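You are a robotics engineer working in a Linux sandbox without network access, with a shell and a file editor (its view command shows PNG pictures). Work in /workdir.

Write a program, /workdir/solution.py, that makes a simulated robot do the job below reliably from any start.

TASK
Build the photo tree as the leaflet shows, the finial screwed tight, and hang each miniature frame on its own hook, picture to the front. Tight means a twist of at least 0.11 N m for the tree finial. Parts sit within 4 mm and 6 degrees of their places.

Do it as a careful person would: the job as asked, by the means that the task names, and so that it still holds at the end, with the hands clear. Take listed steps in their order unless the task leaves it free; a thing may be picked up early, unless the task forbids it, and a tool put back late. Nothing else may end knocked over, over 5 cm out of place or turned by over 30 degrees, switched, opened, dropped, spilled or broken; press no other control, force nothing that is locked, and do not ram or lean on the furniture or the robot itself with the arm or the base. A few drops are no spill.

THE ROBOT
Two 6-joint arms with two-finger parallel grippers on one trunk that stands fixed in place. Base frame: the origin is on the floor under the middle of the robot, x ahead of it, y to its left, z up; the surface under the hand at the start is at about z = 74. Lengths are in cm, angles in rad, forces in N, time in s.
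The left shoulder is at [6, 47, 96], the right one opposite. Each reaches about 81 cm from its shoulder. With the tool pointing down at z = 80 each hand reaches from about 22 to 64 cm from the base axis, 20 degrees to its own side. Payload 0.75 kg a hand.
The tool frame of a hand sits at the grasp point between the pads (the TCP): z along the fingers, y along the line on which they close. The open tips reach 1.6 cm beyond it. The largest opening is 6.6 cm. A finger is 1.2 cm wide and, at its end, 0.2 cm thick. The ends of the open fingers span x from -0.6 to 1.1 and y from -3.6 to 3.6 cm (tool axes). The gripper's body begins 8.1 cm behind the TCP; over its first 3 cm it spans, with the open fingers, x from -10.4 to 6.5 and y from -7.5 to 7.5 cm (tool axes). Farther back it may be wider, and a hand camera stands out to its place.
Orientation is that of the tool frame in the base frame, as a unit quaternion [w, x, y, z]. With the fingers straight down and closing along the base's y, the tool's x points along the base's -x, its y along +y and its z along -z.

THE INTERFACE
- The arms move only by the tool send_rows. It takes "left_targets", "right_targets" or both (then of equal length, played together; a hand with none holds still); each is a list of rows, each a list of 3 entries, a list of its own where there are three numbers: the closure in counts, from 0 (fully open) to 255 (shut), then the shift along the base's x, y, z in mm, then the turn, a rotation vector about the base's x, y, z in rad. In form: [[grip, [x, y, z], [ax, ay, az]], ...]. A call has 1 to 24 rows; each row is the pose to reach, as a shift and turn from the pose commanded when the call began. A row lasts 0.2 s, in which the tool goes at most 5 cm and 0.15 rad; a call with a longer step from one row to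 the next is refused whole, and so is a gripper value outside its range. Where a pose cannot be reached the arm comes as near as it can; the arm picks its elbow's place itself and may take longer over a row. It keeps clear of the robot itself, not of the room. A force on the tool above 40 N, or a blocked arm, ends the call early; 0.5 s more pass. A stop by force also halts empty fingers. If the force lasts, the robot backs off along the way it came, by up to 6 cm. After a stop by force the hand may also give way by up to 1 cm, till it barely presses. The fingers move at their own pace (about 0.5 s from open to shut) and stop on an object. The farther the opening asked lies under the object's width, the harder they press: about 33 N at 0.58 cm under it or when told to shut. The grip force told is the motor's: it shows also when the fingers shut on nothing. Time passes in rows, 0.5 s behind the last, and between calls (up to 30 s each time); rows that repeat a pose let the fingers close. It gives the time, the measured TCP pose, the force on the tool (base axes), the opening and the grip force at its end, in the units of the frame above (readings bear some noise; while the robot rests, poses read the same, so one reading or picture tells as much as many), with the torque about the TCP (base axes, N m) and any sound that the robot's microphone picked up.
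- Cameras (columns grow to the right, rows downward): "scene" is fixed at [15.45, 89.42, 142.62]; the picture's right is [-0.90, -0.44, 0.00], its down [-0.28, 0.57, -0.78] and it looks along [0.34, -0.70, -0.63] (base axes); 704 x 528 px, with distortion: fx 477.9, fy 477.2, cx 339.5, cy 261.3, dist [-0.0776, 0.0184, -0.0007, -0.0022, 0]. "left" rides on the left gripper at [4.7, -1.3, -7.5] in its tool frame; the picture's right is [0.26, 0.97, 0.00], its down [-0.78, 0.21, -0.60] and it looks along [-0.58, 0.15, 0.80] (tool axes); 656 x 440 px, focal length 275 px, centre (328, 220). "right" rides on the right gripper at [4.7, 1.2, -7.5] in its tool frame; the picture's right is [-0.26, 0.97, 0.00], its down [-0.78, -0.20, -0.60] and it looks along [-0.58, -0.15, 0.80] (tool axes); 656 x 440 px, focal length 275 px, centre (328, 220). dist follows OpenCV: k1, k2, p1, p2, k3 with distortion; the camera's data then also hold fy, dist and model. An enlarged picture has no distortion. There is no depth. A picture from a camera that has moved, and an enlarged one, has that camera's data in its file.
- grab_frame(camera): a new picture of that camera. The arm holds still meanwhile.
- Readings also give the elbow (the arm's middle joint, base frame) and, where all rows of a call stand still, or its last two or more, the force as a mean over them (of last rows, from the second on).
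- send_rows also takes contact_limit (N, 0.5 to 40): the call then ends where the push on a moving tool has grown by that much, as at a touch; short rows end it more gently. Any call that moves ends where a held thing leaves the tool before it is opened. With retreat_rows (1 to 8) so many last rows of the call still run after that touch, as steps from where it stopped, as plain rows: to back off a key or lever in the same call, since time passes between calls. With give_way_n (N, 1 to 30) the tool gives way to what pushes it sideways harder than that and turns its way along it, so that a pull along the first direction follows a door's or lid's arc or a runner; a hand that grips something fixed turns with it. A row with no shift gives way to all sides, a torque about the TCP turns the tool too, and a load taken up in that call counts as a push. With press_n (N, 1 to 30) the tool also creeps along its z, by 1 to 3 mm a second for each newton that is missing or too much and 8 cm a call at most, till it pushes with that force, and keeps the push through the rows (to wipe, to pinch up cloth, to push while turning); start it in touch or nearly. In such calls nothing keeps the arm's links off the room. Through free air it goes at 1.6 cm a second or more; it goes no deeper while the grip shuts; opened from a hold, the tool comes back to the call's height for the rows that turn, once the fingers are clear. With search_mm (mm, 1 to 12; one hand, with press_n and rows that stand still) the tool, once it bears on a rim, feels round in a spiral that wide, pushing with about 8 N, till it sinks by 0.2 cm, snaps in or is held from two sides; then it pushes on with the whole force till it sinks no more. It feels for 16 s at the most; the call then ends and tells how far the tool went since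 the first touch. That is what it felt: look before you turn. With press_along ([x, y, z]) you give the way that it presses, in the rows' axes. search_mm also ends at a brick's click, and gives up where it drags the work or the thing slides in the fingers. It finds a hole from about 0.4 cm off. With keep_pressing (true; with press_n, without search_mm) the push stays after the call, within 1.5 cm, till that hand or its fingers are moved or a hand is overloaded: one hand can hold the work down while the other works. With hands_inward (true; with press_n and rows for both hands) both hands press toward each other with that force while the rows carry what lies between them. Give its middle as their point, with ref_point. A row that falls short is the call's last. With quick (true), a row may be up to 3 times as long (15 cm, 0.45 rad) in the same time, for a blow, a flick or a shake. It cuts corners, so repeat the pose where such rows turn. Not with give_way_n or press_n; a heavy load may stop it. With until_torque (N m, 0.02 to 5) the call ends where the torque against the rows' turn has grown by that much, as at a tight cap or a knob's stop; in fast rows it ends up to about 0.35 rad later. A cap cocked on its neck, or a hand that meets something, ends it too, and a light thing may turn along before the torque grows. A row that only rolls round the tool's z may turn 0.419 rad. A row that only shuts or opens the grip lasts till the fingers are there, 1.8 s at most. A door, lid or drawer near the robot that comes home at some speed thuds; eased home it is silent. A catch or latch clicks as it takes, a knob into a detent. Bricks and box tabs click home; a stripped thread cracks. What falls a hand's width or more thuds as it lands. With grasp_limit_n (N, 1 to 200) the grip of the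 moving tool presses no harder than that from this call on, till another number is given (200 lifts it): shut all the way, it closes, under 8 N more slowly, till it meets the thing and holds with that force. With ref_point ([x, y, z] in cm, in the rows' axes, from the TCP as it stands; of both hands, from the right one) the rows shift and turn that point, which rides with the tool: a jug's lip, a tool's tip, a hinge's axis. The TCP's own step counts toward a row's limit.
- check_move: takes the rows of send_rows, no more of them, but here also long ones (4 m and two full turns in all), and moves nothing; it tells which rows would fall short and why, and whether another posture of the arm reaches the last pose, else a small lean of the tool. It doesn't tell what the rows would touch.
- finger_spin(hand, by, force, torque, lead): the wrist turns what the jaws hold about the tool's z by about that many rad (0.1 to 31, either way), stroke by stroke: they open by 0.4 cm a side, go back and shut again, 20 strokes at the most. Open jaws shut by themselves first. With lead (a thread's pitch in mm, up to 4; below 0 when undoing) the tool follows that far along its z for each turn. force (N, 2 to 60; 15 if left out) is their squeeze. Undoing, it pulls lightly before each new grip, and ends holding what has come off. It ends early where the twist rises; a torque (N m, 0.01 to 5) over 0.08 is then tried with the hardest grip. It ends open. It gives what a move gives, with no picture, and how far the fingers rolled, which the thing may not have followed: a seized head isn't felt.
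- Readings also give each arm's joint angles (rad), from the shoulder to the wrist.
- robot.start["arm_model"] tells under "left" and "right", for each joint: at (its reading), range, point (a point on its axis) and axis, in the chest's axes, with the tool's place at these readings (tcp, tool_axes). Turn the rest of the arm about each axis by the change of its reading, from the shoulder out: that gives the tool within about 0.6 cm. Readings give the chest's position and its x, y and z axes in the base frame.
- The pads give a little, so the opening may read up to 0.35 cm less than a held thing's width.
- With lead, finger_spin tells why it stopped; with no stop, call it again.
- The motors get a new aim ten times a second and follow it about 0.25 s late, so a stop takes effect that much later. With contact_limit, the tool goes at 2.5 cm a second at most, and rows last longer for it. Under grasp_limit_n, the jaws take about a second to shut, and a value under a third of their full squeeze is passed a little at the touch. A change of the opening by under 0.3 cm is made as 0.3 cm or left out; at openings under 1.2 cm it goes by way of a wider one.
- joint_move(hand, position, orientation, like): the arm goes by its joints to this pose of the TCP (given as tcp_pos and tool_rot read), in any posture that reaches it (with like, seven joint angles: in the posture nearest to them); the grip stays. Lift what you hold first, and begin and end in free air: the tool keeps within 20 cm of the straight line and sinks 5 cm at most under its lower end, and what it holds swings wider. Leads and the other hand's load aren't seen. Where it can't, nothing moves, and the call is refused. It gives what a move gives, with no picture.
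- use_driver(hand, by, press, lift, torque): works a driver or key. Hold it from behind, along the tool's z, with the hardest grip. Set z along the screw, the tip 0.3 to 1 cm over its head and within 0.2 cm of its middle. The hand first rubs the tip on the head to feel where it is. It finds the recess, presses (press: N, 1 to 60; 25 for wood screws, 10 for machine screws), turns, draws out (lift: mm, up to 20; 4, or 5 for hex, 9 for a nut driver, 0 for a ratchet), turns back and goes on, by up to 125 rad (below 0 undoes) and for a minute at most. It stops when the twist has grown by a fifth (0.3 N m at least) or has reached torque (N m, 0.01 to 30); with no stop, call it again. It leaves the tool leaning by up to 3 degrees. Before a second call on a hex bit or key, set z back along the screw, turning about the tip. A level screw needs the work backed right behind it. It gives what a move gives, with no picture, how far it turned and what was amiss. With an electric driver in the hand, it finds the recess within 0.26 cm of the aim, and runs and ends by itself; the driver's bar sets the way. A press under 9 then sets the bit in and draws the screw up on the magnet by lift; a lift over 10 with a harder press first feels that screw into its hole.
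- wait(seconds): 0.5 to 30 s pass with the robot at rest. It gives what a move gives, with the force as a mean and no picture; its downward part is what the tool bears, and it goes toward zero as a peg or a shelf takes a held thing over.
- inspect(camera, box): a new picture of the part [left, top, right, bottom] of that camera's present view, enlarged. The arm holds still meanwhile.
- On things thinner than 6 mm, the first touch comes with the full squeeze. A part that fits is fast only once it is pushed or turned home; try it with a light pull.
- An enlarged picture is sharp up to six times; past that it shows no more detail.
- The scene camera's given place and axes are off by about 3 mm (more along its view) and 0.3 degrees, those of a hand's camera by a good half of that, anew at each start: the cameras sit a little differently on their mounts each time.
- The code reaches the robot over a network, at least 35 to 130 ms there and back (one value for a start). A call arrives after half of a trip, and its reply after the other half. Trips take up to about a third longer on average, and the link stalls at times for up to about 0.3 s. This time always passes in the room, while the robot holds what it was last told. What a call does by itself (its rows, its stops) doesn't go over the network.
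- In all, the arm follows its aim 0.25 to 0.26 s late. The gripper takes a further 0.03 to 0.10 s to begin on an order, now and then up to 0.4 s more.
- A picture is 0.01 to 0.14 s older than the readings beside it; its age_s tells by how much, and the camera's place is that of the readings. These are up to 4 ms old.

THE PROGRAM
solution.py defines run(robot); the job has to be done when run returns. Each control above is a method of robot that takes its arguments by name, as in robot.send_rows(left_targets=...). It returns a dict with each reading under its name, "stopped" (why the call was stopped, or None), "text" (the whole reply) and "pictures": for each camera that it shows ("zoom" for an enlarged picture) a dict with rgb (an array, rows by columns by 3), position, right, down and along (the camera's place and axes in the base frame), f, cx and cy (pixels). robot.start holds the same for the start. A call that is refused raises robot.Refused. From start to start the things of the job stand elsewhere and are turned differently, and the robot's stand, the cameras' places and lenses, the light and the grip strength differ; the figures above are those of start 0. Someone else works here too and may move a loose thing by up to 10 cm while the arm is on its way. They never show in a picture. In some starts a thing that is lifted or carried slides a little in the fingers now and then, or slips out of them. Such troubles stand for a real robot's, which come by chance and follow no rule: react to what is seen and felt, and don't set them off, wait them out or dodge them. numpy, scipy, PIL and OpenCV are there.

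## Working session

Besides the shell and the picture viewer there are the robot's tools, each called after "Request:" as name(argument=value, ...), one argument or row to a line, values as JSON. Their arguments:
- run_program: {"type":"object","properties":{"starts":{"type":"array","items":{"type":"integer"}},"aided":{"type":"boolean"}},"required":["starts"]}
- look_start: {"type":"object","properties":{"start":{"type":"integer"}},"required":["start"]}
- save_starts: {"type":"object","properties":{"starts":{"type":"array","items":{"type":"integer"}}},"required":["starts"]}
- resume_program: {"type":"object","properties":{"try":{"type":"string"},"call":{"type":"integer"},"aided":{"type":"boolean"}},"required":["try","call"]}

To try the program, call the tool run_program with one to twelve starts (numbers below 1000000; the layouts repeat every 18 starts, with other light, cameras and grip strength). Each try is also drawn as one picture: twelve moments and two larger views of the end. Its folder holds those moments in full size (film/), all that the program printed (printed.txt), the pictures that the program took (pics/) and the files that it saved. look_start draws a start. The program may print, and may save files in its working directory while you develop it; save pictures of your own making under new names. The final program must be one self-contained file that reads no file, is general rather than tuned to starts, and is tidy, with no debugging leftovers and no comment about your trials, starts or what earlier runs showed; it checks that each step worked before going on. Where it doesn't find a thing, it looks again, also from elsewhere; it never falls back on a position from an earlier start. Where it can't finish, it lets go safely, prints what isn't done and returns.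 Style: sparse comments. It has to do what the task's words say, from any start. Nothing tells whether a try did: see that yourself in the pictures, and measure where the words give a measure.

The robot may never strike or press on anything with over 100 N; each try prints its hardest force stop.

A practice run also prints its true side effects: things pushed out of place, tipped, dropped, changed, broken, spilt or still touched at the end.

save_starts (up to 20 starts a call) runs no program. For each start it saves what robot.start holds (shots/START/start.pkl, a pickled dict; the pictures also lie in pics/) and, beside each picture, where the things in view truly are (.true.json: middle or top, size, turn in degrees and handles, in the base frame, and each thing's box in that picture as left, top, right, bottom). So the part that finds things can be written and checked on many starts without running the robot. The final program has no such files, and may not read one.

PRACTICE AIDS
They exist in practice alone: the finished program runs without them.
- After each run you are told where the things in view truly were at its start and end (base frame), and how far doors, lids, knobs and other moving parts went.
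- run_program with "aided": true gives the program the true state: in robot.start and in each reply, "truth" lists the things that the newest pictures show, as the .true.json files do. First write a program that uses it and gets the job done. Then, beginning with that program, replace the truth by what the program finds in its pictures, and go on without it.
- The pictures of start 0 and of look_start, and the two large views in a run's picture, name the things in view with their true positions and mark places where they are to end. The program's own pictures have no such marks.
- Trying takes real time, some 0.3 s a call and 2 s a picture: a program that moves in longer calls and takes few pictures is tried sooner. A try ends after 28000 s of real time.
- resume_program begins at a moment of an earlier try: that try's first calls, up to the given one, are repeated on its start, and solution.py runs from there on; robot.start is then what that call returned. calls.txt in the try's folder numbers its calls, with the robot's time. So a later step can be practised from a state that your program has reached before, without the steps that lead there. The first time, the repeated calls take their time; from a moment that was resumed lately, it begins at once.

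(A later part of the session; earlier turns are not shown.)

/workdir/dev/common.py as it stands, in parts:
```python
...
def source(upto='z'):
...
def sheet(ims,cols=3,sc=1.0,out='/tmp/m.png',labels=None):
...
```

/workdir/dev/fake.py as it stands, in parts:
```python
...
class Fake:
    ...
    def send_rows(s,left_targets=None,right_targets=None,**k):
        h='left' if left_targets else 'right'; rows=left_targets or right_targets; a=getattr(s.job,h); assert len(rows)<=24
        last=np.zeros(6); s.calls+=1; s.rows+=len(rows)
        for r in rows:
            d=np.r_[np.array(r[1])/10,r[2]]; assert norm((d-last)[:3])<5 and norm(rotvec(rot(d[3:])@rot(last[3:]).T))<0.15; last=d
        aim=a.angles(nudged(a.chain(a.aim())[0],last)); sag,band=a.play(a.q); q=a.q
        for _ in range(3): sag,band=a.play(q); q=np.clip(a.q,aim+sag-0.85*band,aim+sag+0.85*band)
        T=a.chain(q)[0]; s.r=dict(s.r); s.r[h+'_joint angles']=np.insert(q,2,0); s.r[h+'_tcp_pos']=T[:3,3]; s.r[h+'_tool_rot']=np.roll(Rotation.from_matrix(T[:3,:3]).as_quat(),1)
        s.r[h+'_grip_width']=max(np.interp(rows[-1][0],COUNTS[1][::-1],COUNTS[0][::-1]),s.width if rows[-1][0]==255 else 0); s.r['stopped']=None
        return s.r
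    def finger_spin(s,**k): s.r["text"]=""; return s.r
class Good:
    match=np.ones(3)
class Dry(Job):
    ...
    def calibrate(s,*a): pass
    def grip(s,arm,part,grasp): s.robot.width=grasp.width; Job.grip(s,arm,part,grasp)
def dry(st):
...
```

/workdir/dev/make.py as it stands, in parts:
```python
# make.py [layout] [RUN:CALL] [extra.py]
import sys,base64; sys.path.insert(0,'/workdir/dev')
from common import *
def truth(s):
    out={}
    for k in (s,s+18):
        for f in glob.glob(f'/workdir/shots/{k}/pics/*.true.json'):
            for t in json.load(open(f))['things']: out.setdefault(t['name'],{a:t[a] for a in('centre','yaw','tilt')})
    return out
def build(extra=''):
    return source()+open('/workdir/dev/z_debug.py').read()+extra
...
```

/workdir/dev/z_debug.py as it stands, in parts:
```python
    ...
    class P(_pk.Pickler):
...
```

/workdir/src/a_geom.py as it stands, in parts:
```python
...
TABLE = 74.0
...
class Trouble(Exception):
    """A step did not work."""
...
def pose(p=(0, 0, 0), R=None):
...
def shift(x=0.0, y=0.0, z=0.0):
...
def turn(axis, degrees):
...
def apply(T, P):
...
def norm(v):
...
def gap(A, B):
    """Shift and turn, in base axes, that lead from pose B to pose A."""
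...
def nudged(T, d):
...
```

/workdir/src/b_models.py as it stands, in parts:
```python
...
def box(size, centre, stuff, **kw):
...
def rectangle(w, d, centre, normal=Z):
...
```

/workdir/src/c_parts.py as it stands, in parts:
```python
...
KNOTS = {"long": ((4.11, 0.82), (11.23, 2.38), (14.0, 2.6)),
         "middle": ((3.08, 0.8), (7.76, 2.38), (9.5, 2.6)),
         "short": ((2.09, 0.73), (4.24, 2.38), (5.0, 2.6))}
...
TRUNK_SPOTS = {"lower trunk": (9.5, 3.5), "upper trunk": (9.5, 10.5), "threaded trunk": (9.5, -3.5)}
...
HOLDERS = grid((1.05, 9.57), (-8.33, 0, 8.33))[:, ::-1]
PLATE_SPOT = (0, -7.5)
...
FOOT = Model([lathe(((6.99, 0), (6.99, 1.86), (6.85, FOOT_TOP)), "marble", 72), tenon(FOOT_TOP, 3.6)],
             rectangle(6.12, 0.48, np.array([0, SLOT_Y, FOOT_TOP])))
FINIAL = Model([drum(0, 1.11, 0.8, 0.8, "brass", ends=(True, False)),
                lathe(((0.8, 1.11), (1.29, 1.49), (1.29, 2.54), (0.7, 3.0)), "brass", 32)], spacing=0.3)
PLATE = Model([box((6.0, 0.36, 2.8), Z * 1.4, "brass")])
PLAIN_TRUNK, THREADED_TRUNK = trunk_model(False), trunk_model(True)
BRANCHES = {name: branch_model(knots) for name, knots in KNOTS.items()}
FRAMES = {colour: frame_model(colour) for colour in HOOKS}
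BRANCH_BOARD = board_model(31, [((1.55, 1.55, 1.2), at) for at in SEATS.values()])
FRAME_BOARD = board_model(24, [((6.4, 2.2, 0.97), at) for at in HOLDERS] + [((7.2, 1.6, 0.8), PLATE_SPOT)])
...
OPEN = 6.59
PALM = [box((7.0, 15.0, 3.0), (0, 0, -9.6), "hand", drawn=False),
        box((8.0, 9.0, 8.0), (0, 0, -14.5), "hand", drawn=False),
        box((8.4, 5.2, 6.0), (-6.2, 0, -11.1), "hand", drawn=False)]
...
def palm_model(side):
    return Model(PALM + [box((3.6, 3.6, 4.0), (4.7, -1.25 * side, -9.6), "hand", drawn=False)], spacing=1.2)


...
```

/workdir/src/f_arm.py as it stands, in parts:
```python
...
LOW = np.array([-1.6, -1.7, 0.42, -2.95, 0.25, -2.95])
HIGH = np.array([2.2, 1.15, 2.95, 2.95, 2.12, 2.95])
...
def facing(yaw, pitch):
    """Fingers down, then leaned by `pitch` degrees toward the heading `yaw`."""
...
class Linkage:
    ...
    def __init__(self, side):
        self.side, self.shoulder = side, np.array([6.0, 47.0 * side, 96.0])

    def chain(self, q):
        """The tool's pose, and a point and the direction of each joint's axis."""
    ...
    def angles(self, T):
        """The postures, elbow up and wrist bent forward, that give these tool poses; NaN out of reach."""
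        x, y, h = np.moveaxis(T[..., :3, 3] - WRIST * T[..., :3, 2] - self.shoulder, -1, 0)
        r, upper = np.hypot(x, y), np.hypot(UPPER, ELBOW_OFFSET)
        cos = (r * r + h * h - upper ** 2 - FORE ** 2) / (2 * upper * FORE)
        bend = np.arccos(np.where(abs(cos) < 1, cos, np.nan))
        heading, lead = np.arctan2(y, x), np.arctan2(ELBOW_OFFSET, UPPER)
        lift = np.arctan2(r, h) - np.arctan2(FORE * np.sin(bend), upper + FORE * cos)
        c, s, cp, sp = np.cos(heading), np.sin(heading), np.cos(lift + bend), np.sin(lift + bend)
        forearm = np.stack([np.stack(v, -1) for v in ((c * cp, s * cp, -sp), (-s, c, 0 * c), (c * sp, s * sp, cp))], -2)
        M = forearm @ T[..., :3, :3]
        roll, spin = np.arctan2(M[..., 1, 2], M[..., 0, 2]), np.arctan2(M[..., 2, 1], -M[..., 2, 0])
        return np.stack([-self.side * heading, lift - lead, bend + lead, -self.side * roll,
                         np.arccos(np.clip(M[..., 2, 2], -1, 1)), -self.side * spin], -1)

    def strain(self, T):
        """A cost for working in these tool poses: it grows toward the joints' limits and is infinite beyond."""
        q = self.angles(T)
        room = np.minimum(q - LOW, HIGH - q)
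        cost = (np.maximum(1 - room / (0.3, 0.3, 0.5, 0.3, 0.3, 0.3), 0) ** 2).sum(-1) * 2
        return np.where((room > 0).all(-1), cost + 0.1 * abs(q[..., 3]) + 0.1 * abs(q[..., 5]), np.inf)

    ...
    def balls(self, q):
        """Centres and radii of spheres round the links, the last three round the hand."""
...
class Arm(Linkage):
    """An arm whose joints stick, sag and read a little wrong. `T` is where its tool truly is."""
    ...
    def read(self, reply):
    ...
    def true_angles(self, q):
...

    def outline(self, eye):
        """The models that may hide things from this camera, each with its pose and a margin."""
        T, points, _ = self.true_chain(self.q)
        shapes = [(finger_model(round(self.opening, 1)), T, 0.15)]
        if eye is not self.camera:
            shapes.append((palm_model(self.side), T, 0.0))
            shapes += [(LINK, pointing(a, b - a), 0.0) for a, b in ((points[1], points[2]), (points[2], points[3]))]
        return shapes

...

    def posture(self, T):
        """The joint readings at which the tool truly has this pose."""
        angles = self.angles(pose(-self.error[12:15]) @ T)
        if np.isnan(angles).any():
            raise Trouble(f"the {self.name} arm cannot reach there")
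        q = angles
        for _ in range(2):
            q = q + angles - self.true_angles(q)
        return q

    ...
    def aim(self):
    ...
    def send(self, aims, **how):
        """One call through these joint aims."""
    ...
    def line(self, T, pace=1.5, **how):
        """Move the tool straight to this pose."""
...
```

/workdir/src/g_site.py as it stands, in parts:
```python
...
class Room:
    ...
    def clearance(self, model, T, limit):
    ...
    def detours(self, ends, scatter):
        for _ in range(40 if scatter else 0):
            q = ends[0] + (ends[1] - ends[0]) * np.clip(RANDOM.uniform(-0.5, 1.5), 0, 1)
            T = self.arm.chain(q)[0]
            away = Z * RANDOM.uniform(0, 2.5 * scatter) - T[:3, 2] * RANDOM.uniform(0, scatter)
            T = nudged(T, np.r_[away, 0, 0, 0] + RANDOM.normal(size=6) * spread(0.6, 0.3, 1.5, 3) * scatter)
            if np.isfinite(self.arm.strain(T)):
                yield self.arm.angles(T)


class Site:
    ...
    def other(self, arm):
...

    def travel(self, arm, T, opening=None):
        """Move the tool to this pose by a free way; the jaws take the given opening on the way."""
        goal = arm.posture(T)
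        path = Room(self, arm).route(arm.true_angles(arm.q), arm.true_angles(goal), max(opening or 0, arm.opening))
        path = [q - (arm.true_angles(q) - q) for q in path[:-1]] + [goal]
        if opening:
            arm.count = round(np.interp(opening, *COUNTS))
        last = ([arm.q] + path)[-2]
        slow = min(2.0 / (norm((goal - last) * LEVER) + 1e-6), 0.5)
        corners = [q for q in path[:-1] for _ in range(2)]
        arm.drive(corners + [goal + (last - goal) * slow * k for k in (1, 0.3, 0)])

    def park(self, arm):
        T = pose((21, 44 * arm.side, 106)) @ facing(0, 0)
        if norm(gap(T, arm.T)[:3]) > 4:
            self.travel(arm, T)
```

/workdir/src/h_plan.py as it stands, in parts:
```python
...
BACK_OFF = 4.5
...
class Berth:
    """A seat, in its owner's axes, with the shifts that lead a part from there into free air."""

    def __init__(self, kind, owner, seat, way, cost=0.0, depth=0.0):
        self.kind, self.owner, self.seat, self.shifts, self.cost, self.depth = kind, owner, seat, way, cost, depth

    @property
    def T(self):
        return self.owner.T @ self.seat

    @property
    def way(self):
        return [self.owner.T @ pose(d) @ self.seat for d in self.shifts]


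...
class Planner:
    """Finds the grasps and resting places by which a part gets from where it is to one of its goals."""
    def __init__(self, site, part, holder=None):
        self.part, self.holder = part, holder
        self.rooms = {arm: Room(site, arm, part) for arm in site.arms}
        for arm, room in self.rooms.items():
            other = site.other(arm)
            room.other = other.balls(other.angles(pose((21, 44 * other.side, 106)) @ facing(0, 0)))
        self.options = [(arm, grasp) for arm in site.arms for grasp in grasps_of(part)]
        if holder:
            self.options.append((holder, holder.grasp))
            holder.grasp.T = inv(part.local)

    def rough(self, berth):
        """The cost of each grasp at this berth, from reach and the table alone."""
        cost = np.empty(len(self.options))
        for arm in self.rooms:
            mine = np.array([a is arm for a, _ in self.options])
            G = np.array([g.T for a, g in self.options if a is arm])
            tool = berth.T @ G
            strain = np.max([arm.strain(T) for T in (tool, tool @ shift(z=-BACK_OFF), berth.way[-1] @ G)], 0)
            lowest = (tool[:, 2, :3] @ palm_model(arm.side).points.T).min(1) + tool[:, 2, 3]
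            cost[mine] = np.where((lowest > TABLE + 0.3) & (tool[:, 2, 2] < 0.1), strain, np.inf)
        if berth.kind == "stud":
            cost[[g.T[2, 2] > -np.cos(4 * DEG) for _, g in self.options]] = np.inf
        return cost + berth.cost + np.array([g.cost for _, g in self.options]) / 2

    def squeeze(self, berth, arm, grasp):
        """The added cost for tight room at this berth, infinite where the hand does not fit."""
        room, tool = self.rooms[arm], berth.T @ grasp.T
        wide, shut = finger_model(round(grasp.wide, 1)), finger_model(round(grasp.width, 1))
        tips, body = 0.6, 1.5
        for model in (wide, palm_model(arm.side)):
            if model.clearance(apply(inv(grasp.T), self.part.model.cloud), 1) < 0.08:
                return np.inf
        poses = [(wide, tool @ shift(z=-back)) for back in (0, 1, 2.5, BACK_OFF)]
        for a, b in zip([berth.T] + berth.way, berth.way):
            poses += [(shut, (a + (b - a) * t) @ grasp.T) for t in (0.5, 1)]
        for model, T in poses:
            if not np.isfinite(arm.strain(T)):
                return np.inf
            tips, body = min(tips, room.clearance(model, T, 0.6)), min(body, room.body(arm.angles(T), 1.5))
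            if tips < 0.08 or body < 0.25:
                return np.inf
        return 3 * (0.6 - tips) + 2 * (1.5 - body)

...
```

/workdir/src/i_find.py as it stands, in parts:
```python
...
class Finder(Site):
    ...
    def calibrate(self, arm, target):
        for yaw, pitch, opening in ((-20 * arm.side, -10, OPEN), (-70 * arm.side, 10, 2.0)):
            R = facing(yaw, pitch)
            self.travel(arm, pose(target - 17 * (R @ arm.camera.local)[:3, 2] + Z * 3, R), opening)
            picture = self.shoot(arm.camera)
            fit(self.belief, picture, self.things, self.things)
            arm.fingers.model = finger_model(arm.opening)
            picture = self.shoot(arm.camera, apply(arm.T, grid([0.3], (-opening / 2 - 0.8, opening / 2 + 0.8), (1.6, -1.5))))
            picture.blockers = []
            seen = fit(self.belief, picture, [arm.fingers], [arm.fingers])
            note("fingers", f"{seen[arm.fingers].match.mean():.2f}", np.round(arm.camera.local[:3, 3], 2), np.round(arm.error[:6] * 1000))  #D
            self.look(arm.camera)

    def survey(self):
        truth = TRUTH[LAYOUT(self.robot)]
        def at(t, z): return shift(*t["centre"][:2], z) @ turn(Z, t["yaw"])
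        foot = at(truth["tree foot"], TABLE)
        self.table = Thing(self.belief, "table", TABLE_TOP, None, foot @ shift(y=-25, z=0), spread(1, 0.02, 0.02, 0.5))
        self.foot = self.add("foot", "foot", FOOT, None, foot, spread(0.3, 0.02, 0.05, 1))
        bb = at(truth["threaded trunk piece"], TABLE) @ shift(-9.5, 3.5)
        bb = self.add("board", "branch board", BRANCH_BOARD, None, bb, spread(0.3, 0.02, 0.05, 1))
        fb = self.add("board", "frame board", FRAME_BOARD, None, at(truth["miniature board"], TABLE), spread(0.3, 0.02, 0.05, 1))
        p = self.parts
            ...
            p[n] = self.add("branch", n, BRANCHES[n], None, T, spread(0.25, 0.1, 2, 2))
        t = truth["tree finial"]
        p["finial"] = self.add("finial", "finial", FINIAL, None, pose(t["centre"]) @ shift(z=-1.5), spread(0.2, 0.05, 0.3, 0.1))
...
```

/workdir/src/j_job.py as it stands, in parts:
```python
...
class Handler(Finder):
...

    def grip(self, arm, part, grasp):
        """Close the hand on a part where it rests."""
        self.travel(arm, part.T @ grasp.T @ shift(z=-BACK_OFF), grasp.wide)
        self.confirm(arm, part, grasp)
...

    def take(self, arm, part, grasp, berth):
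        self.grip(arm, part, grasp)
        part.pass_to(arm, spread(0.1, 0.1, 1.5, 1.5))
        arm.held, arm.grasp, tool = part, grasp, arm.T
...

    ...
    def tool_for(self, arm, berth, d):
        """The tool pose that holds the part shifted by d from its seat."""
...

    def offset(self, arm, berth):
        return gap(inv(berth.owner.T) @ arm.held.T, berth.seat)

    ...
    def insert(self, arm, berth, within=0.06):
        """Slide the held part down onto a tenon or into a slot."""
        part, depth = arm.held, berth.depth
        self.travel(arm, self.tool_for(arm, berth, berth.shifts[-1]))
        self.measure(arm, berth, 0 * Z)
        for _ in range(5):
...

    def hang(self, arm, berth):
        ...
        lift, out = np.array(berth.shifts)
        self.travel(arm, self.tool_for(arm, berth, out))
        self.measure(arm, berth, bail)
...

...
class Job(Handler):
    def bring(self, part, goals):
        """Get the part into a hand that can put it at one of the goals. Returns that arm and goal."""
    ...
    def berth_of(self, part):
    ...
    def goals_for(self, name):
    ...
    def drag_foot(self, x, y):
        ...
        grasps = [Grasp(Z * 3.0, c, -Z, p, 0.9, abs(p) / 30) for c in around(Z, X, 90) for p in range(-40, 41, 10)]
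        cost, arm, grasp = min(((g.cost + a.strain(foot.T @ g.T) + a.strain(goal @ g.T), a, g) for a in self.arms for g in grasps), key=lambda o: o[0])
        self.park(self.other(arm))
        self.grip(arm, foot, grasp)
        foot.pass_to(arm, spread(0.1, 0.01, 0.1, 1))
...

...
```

View /tmp/m.png

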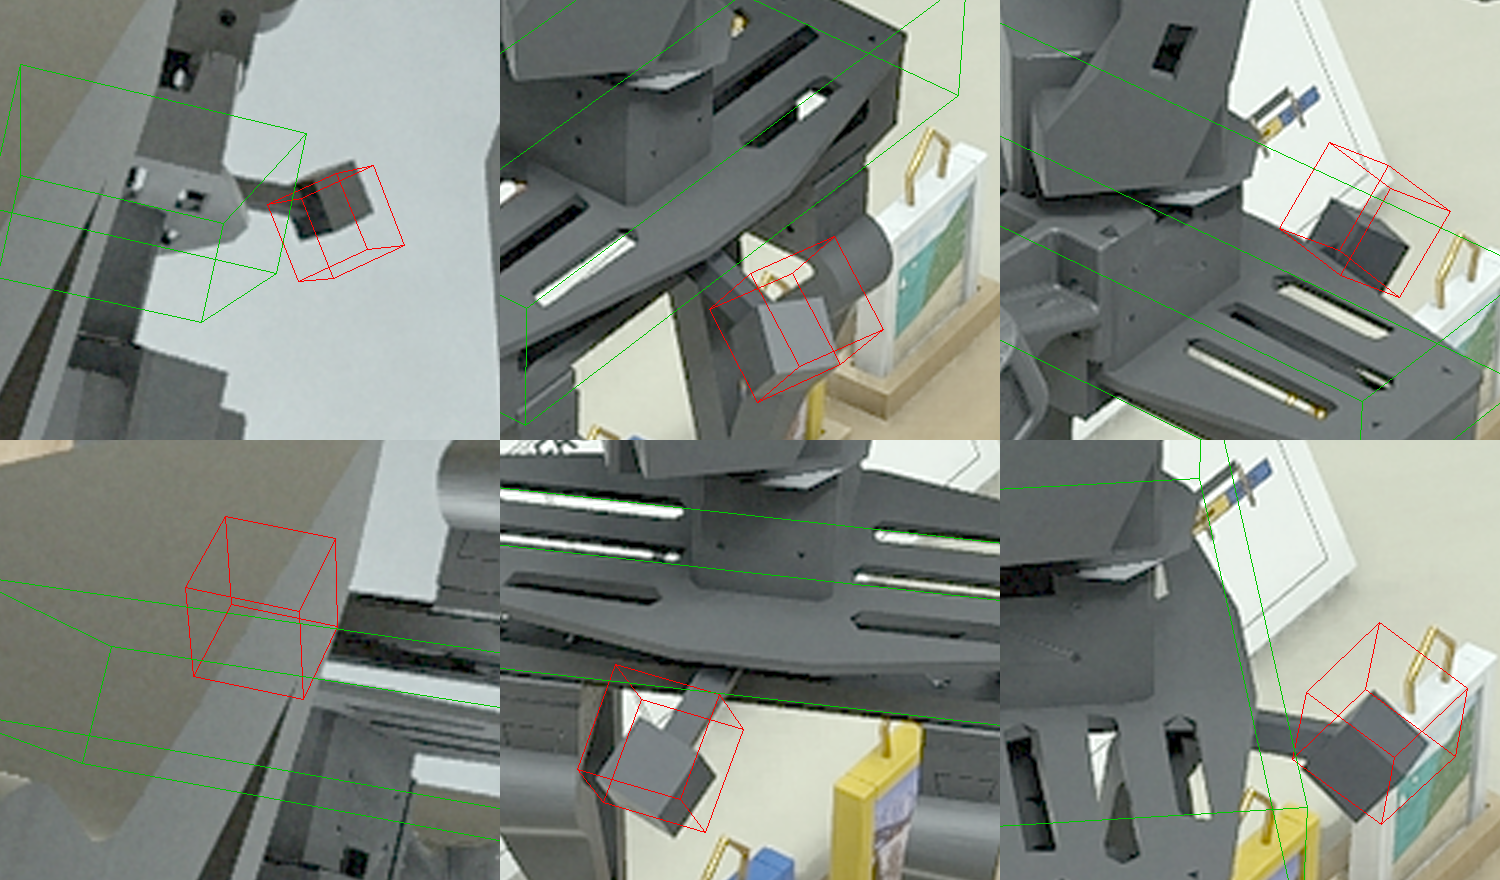

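```bash
cd /workdir; python3 - <<'E'
p='src/c_parts.py'; s=open(p).read()
s=s.replace('box((3.6, 3.6, 4.0), (4.7, -1.25 * side, -9.6)','box((3.2, 2.4, 2.6), (5.0, -1.35 * side, -8.2)')
s=s.replace('box((7.0, 15.0, 3.0), (0, 0, -9.6)','box((6.6, 15.0, 3.0), (0.2, 0, -9.6)').replace('box((8.0, 9.0, 8.0), (0, 0, -14.5)','box((7.0, 7.0, 8.0), (0, 0, -14.5)')
open(p,'w').write(s)
E
cat > dev/maps.py <<'E'
import sys; sys.path.insert(0,'/workdir/dev')
from make import *
exec(source('f'))
def tpose(t,model): return pose(t["centre"]) @ turn(Z, t["yaw"]) @ turn(X, t["tilt"]) @ pose(-model.centre)
ims=[]
for L in range(18):
    t=truth(L); S=2.6; im=np.full((190,370,3),255,np.uint8)
    def px(P): P=np.atleast_2d(P); return np.c_[(72-P[:,1])*S,(85-P[:,0])*S].astype(int)
    def draw(P,c):
        for u in px(P): cv2.circle(im,tuple(u.tolist()),0,c,-1)
    at=lambda t,z: shift(*t["centre"][:2], z) @ turn(Z, t["yaw"])
    foot=at(t['tree foot'],74); bb=at(t["threaded trunk piece"], TABLE) @ shift(-9.5, 3.5); fb=at(t['miniature board'],74)
    for T,m,c in ((bb,BRANCH_BOARD,(230,200,150)),(fb,FRAME_BOARD,(230,200,150)),(foot,FOOT,(170,170,170))): draw(apply(T,m.cloud),c)
    for xy in TRUNK_SPOTS.values(): draw(apply(bb@shift(*xy,0),PLAIN_TRUNK.cloud),(120,50,0))
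    for xy in HOLDERS: draw(apply(fb@shift(*xy,0),FRAMES['red'].cloud),(200,0,0))
    draw(apply(fb@shift(*PLATE_SPOT,0),PLATE.cloud),(200,150,0))
    for n in KNOTS: draw(apply(tpose(t[n+' branch'],BRANCHES[n]),BRANCHES[n].cloud),(0,0,0))
    draw(apply(tpose(t['tree finial'],FINIAL),FINIAL.cloud),(0,0,255))
    cv2.polylines(im,[px(apply(foot,[(-61,49,0),(-61,-25,0),(61,-25,0),(61,49,0)]))],False,(0,150,0))
    for s in (1,-1): cv2.circle(im,tuple(px([6,47*s])[0].tolist()),int(53*S),(200,200,255))
    cv2.line(im,*map(tuple,px([(35.5,-20),(35.5,20)]).tolist()),(255,150,255))
    cv2.putText(im,str(L),(3,14),0,0.5,(0,0,0),1); cv2.rectangle(im,(0,0),(369,189),(0,0,0)); ims.append(im)
sheet(ims,4)
E
python3 dev/maps.py
```

```text
Traceback (most recent call last):
  File "/workdir/dev/maps.py", line 12, in <module>
    foot=at(t['tree foot'],74); bb=at(t["threaded trunk piece"], TABLE) @ shift(-9.5, 3.5); fb=at(t['miniature board'],74)
                                                                                                  ~^^^^^^^^^^^^^^^^^^^
KeyError: 'miniature board'
```

View /tmp/m.png

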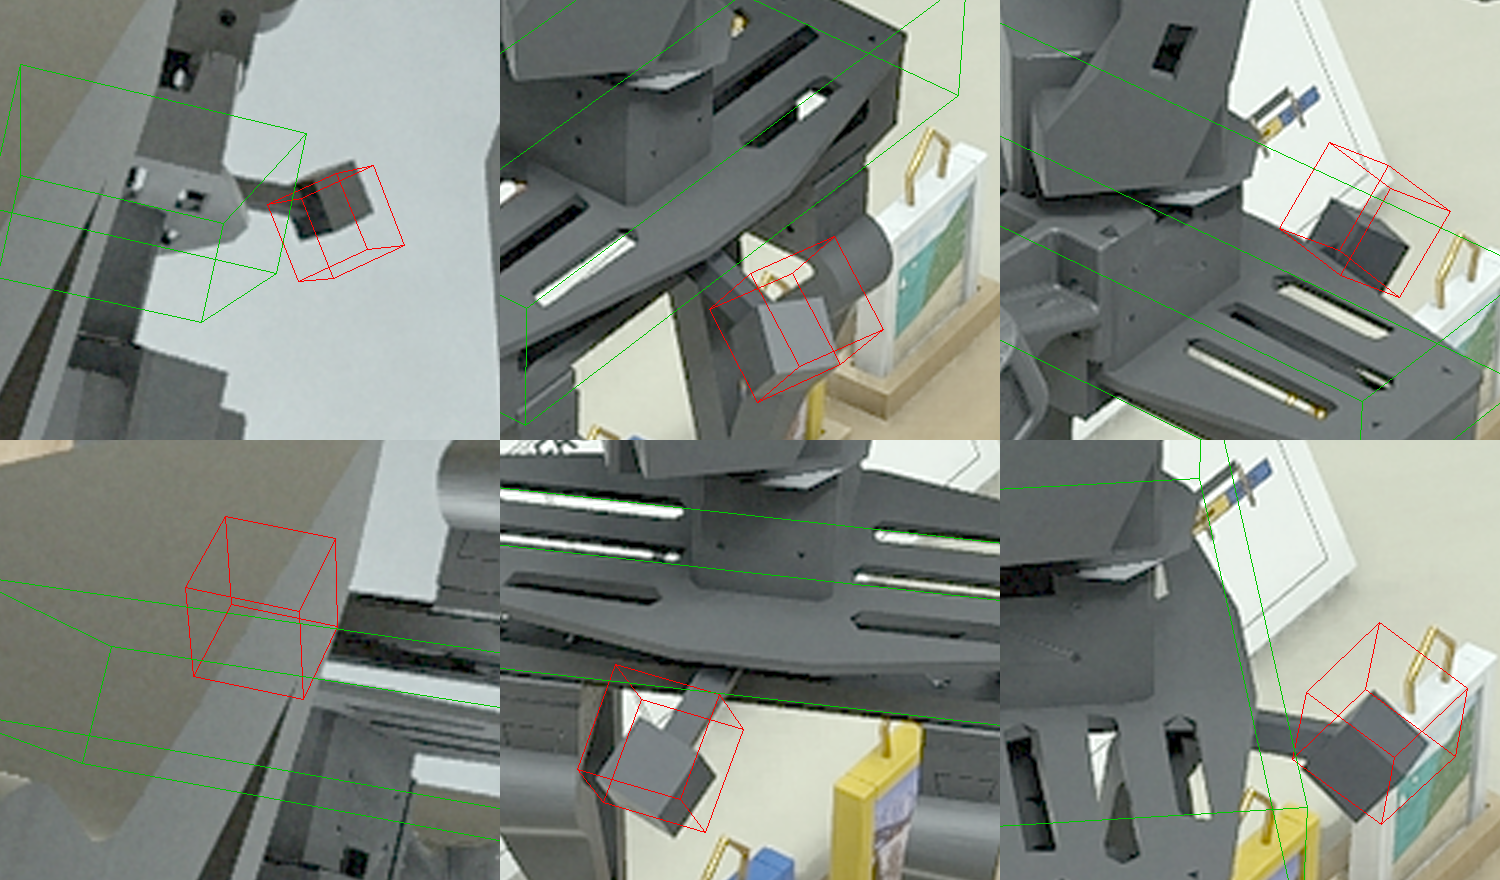

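```bash
cd /workdir; python3 - <<'E'
p='dev/make.py'; s=open(p).read()
s=s.replace('''    return out
def build''','''    if 'miniature board' not in out:
        spots=dict(zip(("purple", "red", "green", "blue", "yellow", "white"),[(x,y) for y in (1.05,9.57) for x in (-8.33,0,8.33)]))
        n=next(n for n in spots if n+' miniature frame' in out); t=out[n+' miniature frame']; a=np.radians(t['yaw']); x,y=spots[n]
        out['miniature board']=dict(centre=[float(t['centre'][0]-x*np.cos(a)+y*np.sin(a)),float(t['centre'][1]-x*np.sin(a)-y*np.cos(a)),74.8],yaw=t['yaw'],tilt=0)
    return out
def build''')
open(p,'w').write(s)
E
python3 dev/maps.py
```

```text
(no output)
```

View /tmp/m.png

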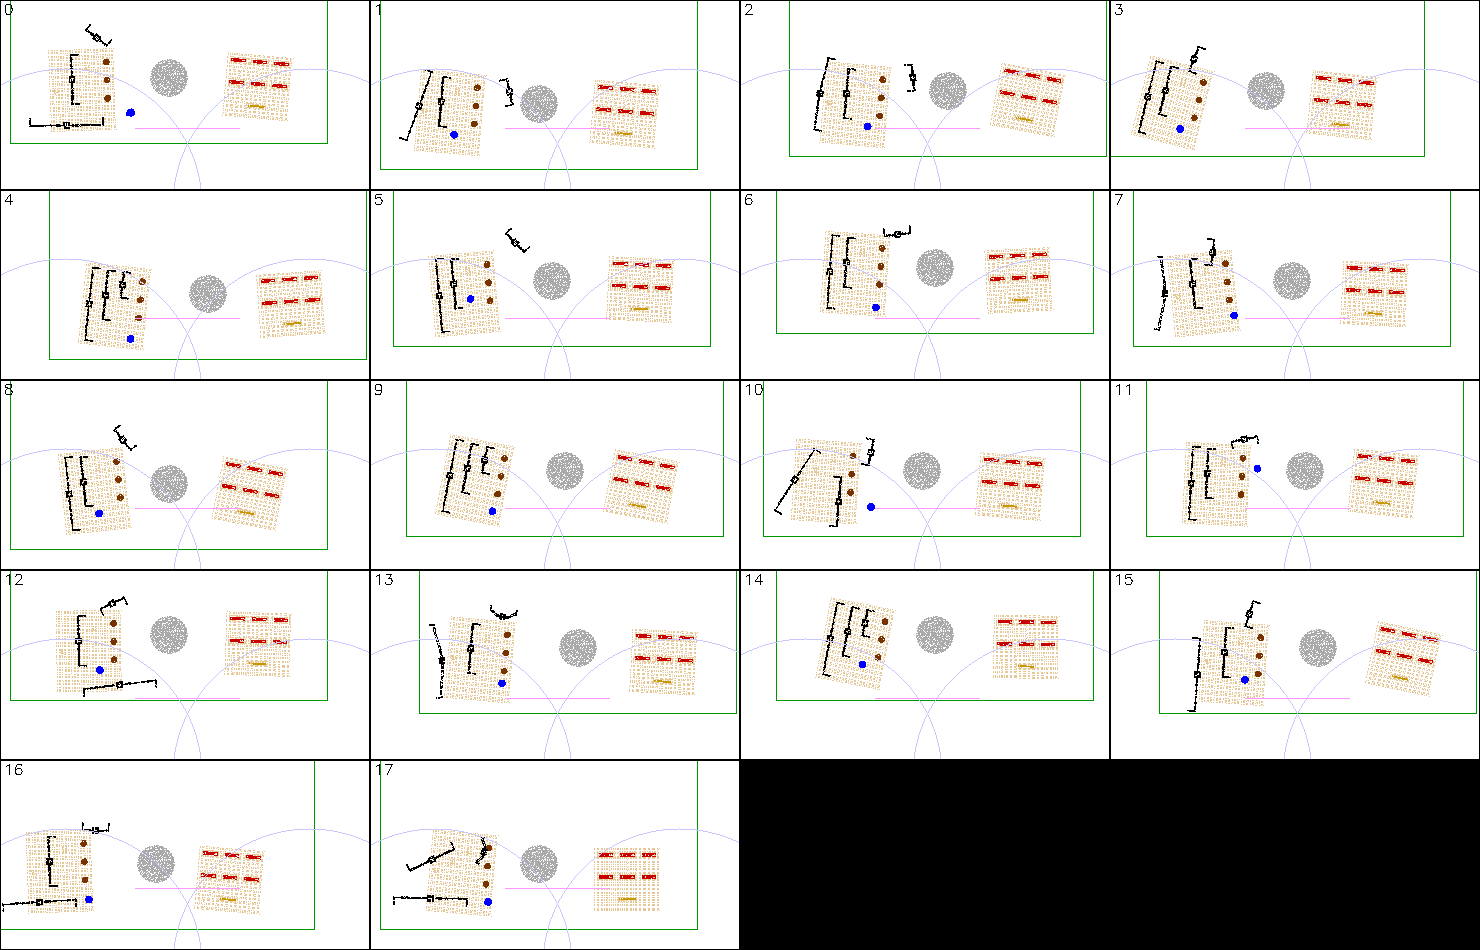

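```bash
cd /workdir; sed -i 's/^LOW = .*/LOW = np.array([-1.6, -1.7, 0.36, -2.95, 0.14, -2.95])/' src/f_arm.py; python3 dev/fake.py 4 2>&1 | grep -e plan -e TROUB -e calls | cut -c1-120 | tail -n +13
```

```text
[0] plan plate right goal [-0.71  0.   -0.71]
[0] plan plate right goal [-0.71 -0.   -0.71]
TROUBLE 4 Trouble('no free way for the right arm')
4 calls 139 rows 1071 cpu 6
```

```bash
cd /workdir; cat > /tmp/s.py <<'E'
import sys; sys.path.insert(0,'/workdir/dev')
import fake; from fake import *
fake._VERBOSE=False
def stop(self,part,goals):
    if part.name=='plate': raise Trouble('x')
    return Job.bring(self,part,goals)
Dry.bring=stop
job=dry(4); part=job.parts['plate']; P=Planner(job,part); s=job.berth_of(part); g=job.goals_for('plate')[0]
a,b=P.rough(s),P.rough(g)
for i,(arm,gr) in enumerate(P.options):
    if gr.width>1 and (np.isfinite(a[i]) or np.isfinite(b[i])) and arm.name=='right':
        print(np.round(gr.T[:3,2],2),np.round(gr.T[:3,0],2),a[i].round(2),b[i].round(2),P.squeeze(s,arm,gr),P.squeeze(g,arm,gr),arm.angles(s.T@gr.T),arm.angles(g.T@gr.T))
E
python3 /tmp/s.py | cut -c1-200
```

```text
TROUBLE 4 Trouble('x')
4 calls 132 rows 995 cpu 3
[ 0.   -0.74 -0.67] [ 0.   -0.67  0.74] 1.01 inf inf inf [0.17 0.76 1.69 0.08 1.53 0.07] [0.87  nan  nan  nan  nan  nan]
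[ 0.   -0.67 -0.74] [ 0.   -0.74  0.67] 1.01 inf inf inf [0.18 0.69 1.77 0.07 1.41 0.07] [0.89  nan  nan  nan  nan  nan]
[ 0.   -0.59 -0.81] [ 0.   -0.81  0.59] 0.96 inf inf inf [0.18 0.62 1.85 0.07 1.3  0.07] [0.91  nan  nan  nan  nan  nan]
[ 0.   -0.5  -0.87] [ 0.   -0.87  0.5 ] 0.89 inf inf inf [0.19 0.55 1.93 0.06 1.18 0.08] [0.93  nan  nan  nan  nan  nan]
[ 0.   -0.41 -0.91] [ 0.   -0.91  0.41] 0.81 inf 2.3836121156503185 inf [0.19 0.48 2.02 0.06 1.06 0.08] [0.96  nan  nan  nan  nan  nan]
[ 0.   -0.31 -0.95] [ 0.   -0.95  0.31] 0.74 inf 0.9547179155939496 inf [0.2  0.42 2.1  0.05 0.94 0.09] [0.99 1.22 0.48 0.26 1.63 0.98]
[ 0.   -0.21 -0.98] [ 0.   -0.98  0.21] 0.66 2.91 0.0 inf [0.21 0.36 2.18 0.04 0.81 0.11] [1.02 1.11 0.67 0.18 1.47 0.99]
[ 0.   -0.1  -0.99] [ 0.   -0.99  0.1 ] 0.59 1.45 0.0 inf [0.22 0.3  2.27 0.02 0.68 0.13] [1.05 1.03 0.81 0.09 1.35 1.03]
[ 0.  0. -1.] [ 0. -1.  0.] 0.52 0.96 0.0 inf [0.23 0.25 2.35 0.   0.54 0.16] [1.08 0.98 0.92 0.   1.25 1.08]
[ 0.    0.1  -0.99] [ 0.   -0.99 -0.1 ] 0.5 0.7 0.0 inf [ 0.24  0.21  2.43 -0.05  0.39  0.21] [ 1.12  0.93  1.01 -0.1   1.16  1.16]
[ 0.    0.21 -0.98] [ 0.   -0.98 -0.21] 1.27 0.55 0.0 inf [ 0.26  0.18  2.51 -0.16  0.25  0.34] [ 1.15  0.9   1.08 -0.22  1.08  1.25]
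[ 0.    0.31 -0.95] [ 0.   -0.95 -0.31] inf 0.46 inf inf [ 0.28  0.17  2.59 -0.66  0.1   0.85] [ 1.19  0.88  1.14 -0.34  1.02  1.35]
[ 0.    0.41 -0.91] [ 0.   -0.91 -0.41] inf 0.4 inf inf [ 0.3   0.17  2.66 -2.36  0.13  2.57] [ 1.23  0.87  1.2  -0.48  0.98  1.47]
[ 0.    0.5  -0.87] [ 0.   -0.87 -0.5 ] inf 0.35 inf inf [ 0.32  0.19  2.72 -2.72  0.31  2.96] [ 1.26  0.86  1.24 -0.62  0.96  1.6 ]
[ 0.    0.59 -0.81] [ 0.   -0.81 -0.59] inf 0.31 inf inf [ 0.35  0.24  2.78 -2.81  0.52  3.08] [ 1.3   0.87  1.27 -0.76  0.96  1.74]
[ 0.    0.67 -0.74] [ 0.   -0.74 -0.67] inf 0.33 inf inf [ 0.38  0.32  2.83 -2.83  0.74 -3.14] [ 1.33  0.88  1.3  -0.9   0.98  1.86]
[ 0.    0.74 -0.67] [ 0.   -0.67 -0.74] inf 0.47 inf inf [ 0.42  0.44  2.86 -2.83  0.99 -3.08] [ 1.36  0.91  1.32 -1.03  1.01  1.98]
[ 0.    0.81 -0.59] [ 0.   -0.59 -0.81] inf 0.67 inf inf [ 0.46  0.58  2.88 -2.81  1.24 -3.02] [ 1.38  0.94  1.32 -1.15  1.06  2.09]
[ 0.    0.87 -0.5 ] [ 0.   -0.5  -0.87] inf 0.94 inf inf [ 0.5   0.74  2.88 -2.77  1.49 -2.95] [ 1.41  0.97  1.32 -1.25  1.12  2.18]
[ 0.    0.91 -0.41] [ 0.   -0.41 -0.91] inf 1.31 inf inf [ 0.54  0.9   2.86 -2.71  1.7  -2.87] [ 1.43  1.02  1.31 -1.34  1.19  2.25]
[ 0.   -0.21 -0.98] [ 0.    0.98 -0.21] inf 2.7 inf inf [ 0.21  0.34  2.21  0.04  0.8  -3.03] [ 1.02  1.08  0.72  0.18  1.45 -2.15]
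[ 0.   -0.1  -0.99] [ 0.    0.99 -0.1 ] inf 1.65 inf inf [ 0.22  0.29  2.29  0.03  0.67 -3.01] [ 1.06  1.01  0.84  0.09  1.34 -2.11]
[ 0.  0. -1.] [0. 1. 0.] inf 1.24 inf inf [ 0.23  0.24  2.37  0.    0.53 -2.98] [ 1.09  0.96  0.94  0.    1.23 -2.05]
[ 0.    0.1  -0.99] [0.   0.99 0.1 ] 2.76 1.0 0.0 inf [ 0.25  0.2   2.45 -0.05  0.38 -2.92] [ 1.13  0.92  1.03 -0.1   1.15 -1.97]
[ 0.    0.21 -0.98] [0.   0.98 0.21] 2.32 0.85 0.0 inf [ 0.26  0.18  2.53 -0.17  0.23 -2.78] [ 1.16  0.89  1.1  -0.22  1.07 -1.88]
[ 0.    0.31 -0.95] [0.   0.95 0.31] inf 0.75 inf inf [ 0.28  0.17  2.61 -0.81  0.09 -2.14] [ 1.2   0.87  1.16 -0.35  1.02 -1.77]
[ 0.    0.41 -0.91] [0.   0.91 0.41] inf 0.67 inf inf [ 0.3   0.17  2.68 -2.46  0.15 -0.46] [ 1.24  0.86  1.21 -0.48  0.98 -1.65]
[ 0.    0.5  -0.87] [0.   0.87 0.5 ] 3.2 0.59 inf inf [ 0.33  0.2   2.74 -2.74  0.34 -0.15] [ 1.27  0.86  1.25 -0.62  0.96 -1.52]
[ 0.    0.59 -0.81] [0.   0.81 0.59] 2.19 0.53 inf inf [ 0.36  0.26  2.8  -2.82  0.55 -0.05] [ 1.3   0.87  1.28 -0.77  0.96 -1.39]
[ 0.    0.67 -0.74] [0.   0.74 0.67] inf 0.53 inf inf [ 0.39  0.35  2.84 -2.84  0.78  0.02] [ 1.34  0.89  1.31 -0.9   0.98 -1.26]
[ 0.    0.74 -0.67] [0.   0.67 0.74] inf 0.66 inf inf [ 0.43  0.48  2.87 -2.83  1.03  0.08] [ 1.37  0.91  1.32 -1.03  1.01 -1.15]
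```

```bash
cd /workdir; python3 - <<'E'
p='src/f_arm.py'; s=open(p).read()
s=s.replace('''LOW = np.array([-1.6, -1.7, 0.36, -2.95, 0.14, -2.95])''','''LOW = np.array([-1.6, -1.7, 0.36, -2.95, -1.72, -2.95])''')
s=s.replace('''"""The postures, elbow up and wrist bent forward, that give these tool poses; NaN out of reach."""''','''"""For each tool pose the two postures with the elbow up, the wrist bent either way; NaN out of reach."""''')
s=s.replace('''        return np.stack([-self.side * heading, lift - lead, bend + lead, -self.side * roll,
                         np.arccos(np.clip(M[..., 2, 2], -1, 1)), -self.side * spin], -1)
''','''        q = np.stack([-self.side * heading, lift - lead, bend + lead, -self.side * roll,
                      np.arccos(np.clip(M[..., 2, 2], -1, 1)), -self.side * spin], -1)
        return np.stack([q, q * (1, 1, 1, 1, -1, 1) - np.sign(q) * (0, 0, 0, np.pi, 0, np.pi)], -2)
''')
s=s.replace('''        """A cost for working in these tool poses: it grows toward the joints' limits and is infinite beyond."""
        q = self.angles(T)
        room = np.minimum(q - LOW, HIGH - q)
''','''        """A cost for working in these postures. It grows toward the joints' limits and toward a straight wrist."""
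        q = self.angles(T)
        room = np.minimum(q - LOW, HIGH - q)
        room[..., 4] = np.minimum(room[..., 4], abs(q[..., 4]) - 0.14)
''')
a=s.index('    def posture('); b=s.index('        q = angles\n')
s=s[:a]+'''    def posture(self, T, bend=None):
        """The joint readings at which the tool truly has this pose, the wrist bent as now unless told."""
        angles = self.angles(pose(-self.error[12:15]) @ T)[self.bend if bend is None else bend]
        if not ((angles > LOW - 0.1) & (angles < HIGH + 0.1)).all():
            raise Trouble(f"the {self.name} arm cannot reach there")
'''+s[b:]
s=s.replace('''    def outline(self, eye):''','''    @property
    def bend(self):
        return int(self.true_angles(self.q)[4] < 0)

    def outline(self, eye):''')
open(p,'w').write(s)

p='src/g_site.py'; s=open(p).read()
s=s.replace('''            if np.isfinite(self.arm.strain(T)):
                yield self.arm.angles(T)
''','''            options = self.arm.angles(T)[np.isfinite(self.arm.strain(T))]
            if len(options):
                yield options[norm(options - q).argmin()]
''')
s=s.replace('''    def travel(self, arm, T, opening=None):
        """Move the tool to this pose by a free way; the jaws take the given opening on the way."""
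        goal = arm.posture(T)
''','''    def travel(self, arm, T, later=(), opening=None):
        """Move the tool by a free way to this pose, in a posture that suits the later poses too."""
        cost = np.minimum(arm.strain(np.array([T, *later])), 20).max(0) + 0.15 * norm(arm.angles(T) - arm.q)
        goal = arm.posture(T, cost.argmin())
''')
s=s.replace('T = pose((21, 44 * arm.side, 106)) @ facing(0, 0)\n        if norm(gap(T, arm.T)[:3]) > 4:\n            self.travel(arm, T)','if norm(gap(arm.rest, arm.T)[:3]) > 4:\n            self.travel(arm, arm.rest)')
open(p,'w').write(s)
p='src/f_arm.py'; s=open(p).read()
s=s.replace('''np.array([6.0, 47.0 * side, 96.0])
''','''np.array([6.0, 47.0 * side, 96.0])
        self.rest = pose((21, 44 * side, 106)) @ facing(0, 0)
''')
open(p,'w').write(s)

p='src/h_plan.py'; s=open(p).read()
s=s.replace('other.balls(other.angles(pose((21, 44 * other.side, 106)) @ facing(0, 0)))','other.balls(other.angles(other.rest)[0])')
s=s.replace('''for T in (tool, tool @ shift(z=-BACK_OFF), berth.way[-1] @ G)], 0)''','''for T in (tool, tool @ shift(z=-BACK_OFF), berth.way[-1] @ G)], 0).min(-1)''')
s=s.replace('''        for model, T in poses:
            if not np.isfinite(arm.strain(T)):
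                return np.inf
            tips, body = min(tips, room.clearance(model, T, 0.6)), min(body, room.body(arm.angles(T), 1.5))
''','''        tools = np.array([T for _, T in poses])
        if np.isinf(arm.strain(tools).max(0)).all():
            return np.inf
        for (model, T), angles in zip(poses, arm.angles(tools)):
            tips, body = min(tips, room.clearance(model, T, 0.6)), min(body, room.body(angles[0], 1.5))
''')
open(p,'w').write(s)

p='src/i_find.py'; s=open(p).read()
s=s.replace("+ Z * 3, R), opening)","+ Z * 3, R), opening=opening)")
open(p,'w').write(s)
p='src/j_job.py'; s=open(p).read()
s=s.replace('''    def grip(self, arm, part, grasp):
        """Close the hand on a part where it rests."""
        self.travel(arm, part.T @ grasp.T @ shift(z=-BACK_OFF), grasp.wide)''','''    def grip(self, arm, part, grasp, way):
        """Close the hand on a part where it rests; `way` are the poses it is to have afterwards."""
        self.travel(arm, part.T @ grasp.T @ shift(z=-BACK_OFF), [T @ grasp.T for T in [part.T, *way]], grasp.wide)''')
s=s.replace("        self.grip(arm, part, grasp)\n","        self.grip(arm, part, grasp, berth.way)\n").replace("self.grip(arm, foot, grasp)","self.grip(arm, foot, grasp, [goal])")
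s=s.replace("g.cost + a.strain(foot.T @ g.T) + a.strain(goal @ g.T)","g.cost + (a.strain(foot.T @ g.T) + a.strain(goal @ g.T)).min()")
s=s.replace('''    def offset(self''','''    def approach(self, arm, berth):
        seated = self.tool_for(arm, berth, 0 * Z)
        self.travel(arm, self.tool_for(arm, berth, berth.shifts[-1]), [seated, seated @ shift(z=-BACK_OFF)])

    def offset(self''')
s=s.replace("        self.travel(arm, self.tool_for(arm, berth, berth.shifts[-1]))\n        self.measure","        self.approach(arm, berth)\n        self.measure").replace("self.travel(arm, self.tool_for(arm, berth, out))","self.approach(arm, berth)")
open(p,'w').write(s)
p='dev/fake.py'; s=open(p).read()
s=s.replace("aim=a.angles(nudged(a.chain(a.aim())[0],last));","aim=s.aims[-1];").replace("def grip(s,arm,part,grasp): s.robot.width=grasp.width; Job.grip(s,arm,part,grasp)","def grip(s,arm,part,grasp,way): s.robot.width=grasp.width; Job.grip(s,arm,part,grasp,way)")
s=s.replace("class Good:","_send=Arm.send\ndef send(a,aims,**k): a.robot.aims=aims; _send(a,aims,**k)\nArm.send=send\nclass Good:")
open(p,'w').write(s)
E
python3 dev/fake.py 4 2>&1 | grep -e plan -e TROUB -e calls -e Error | cut -c1-120 | tail -n +13
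```

```text
(no output)
```

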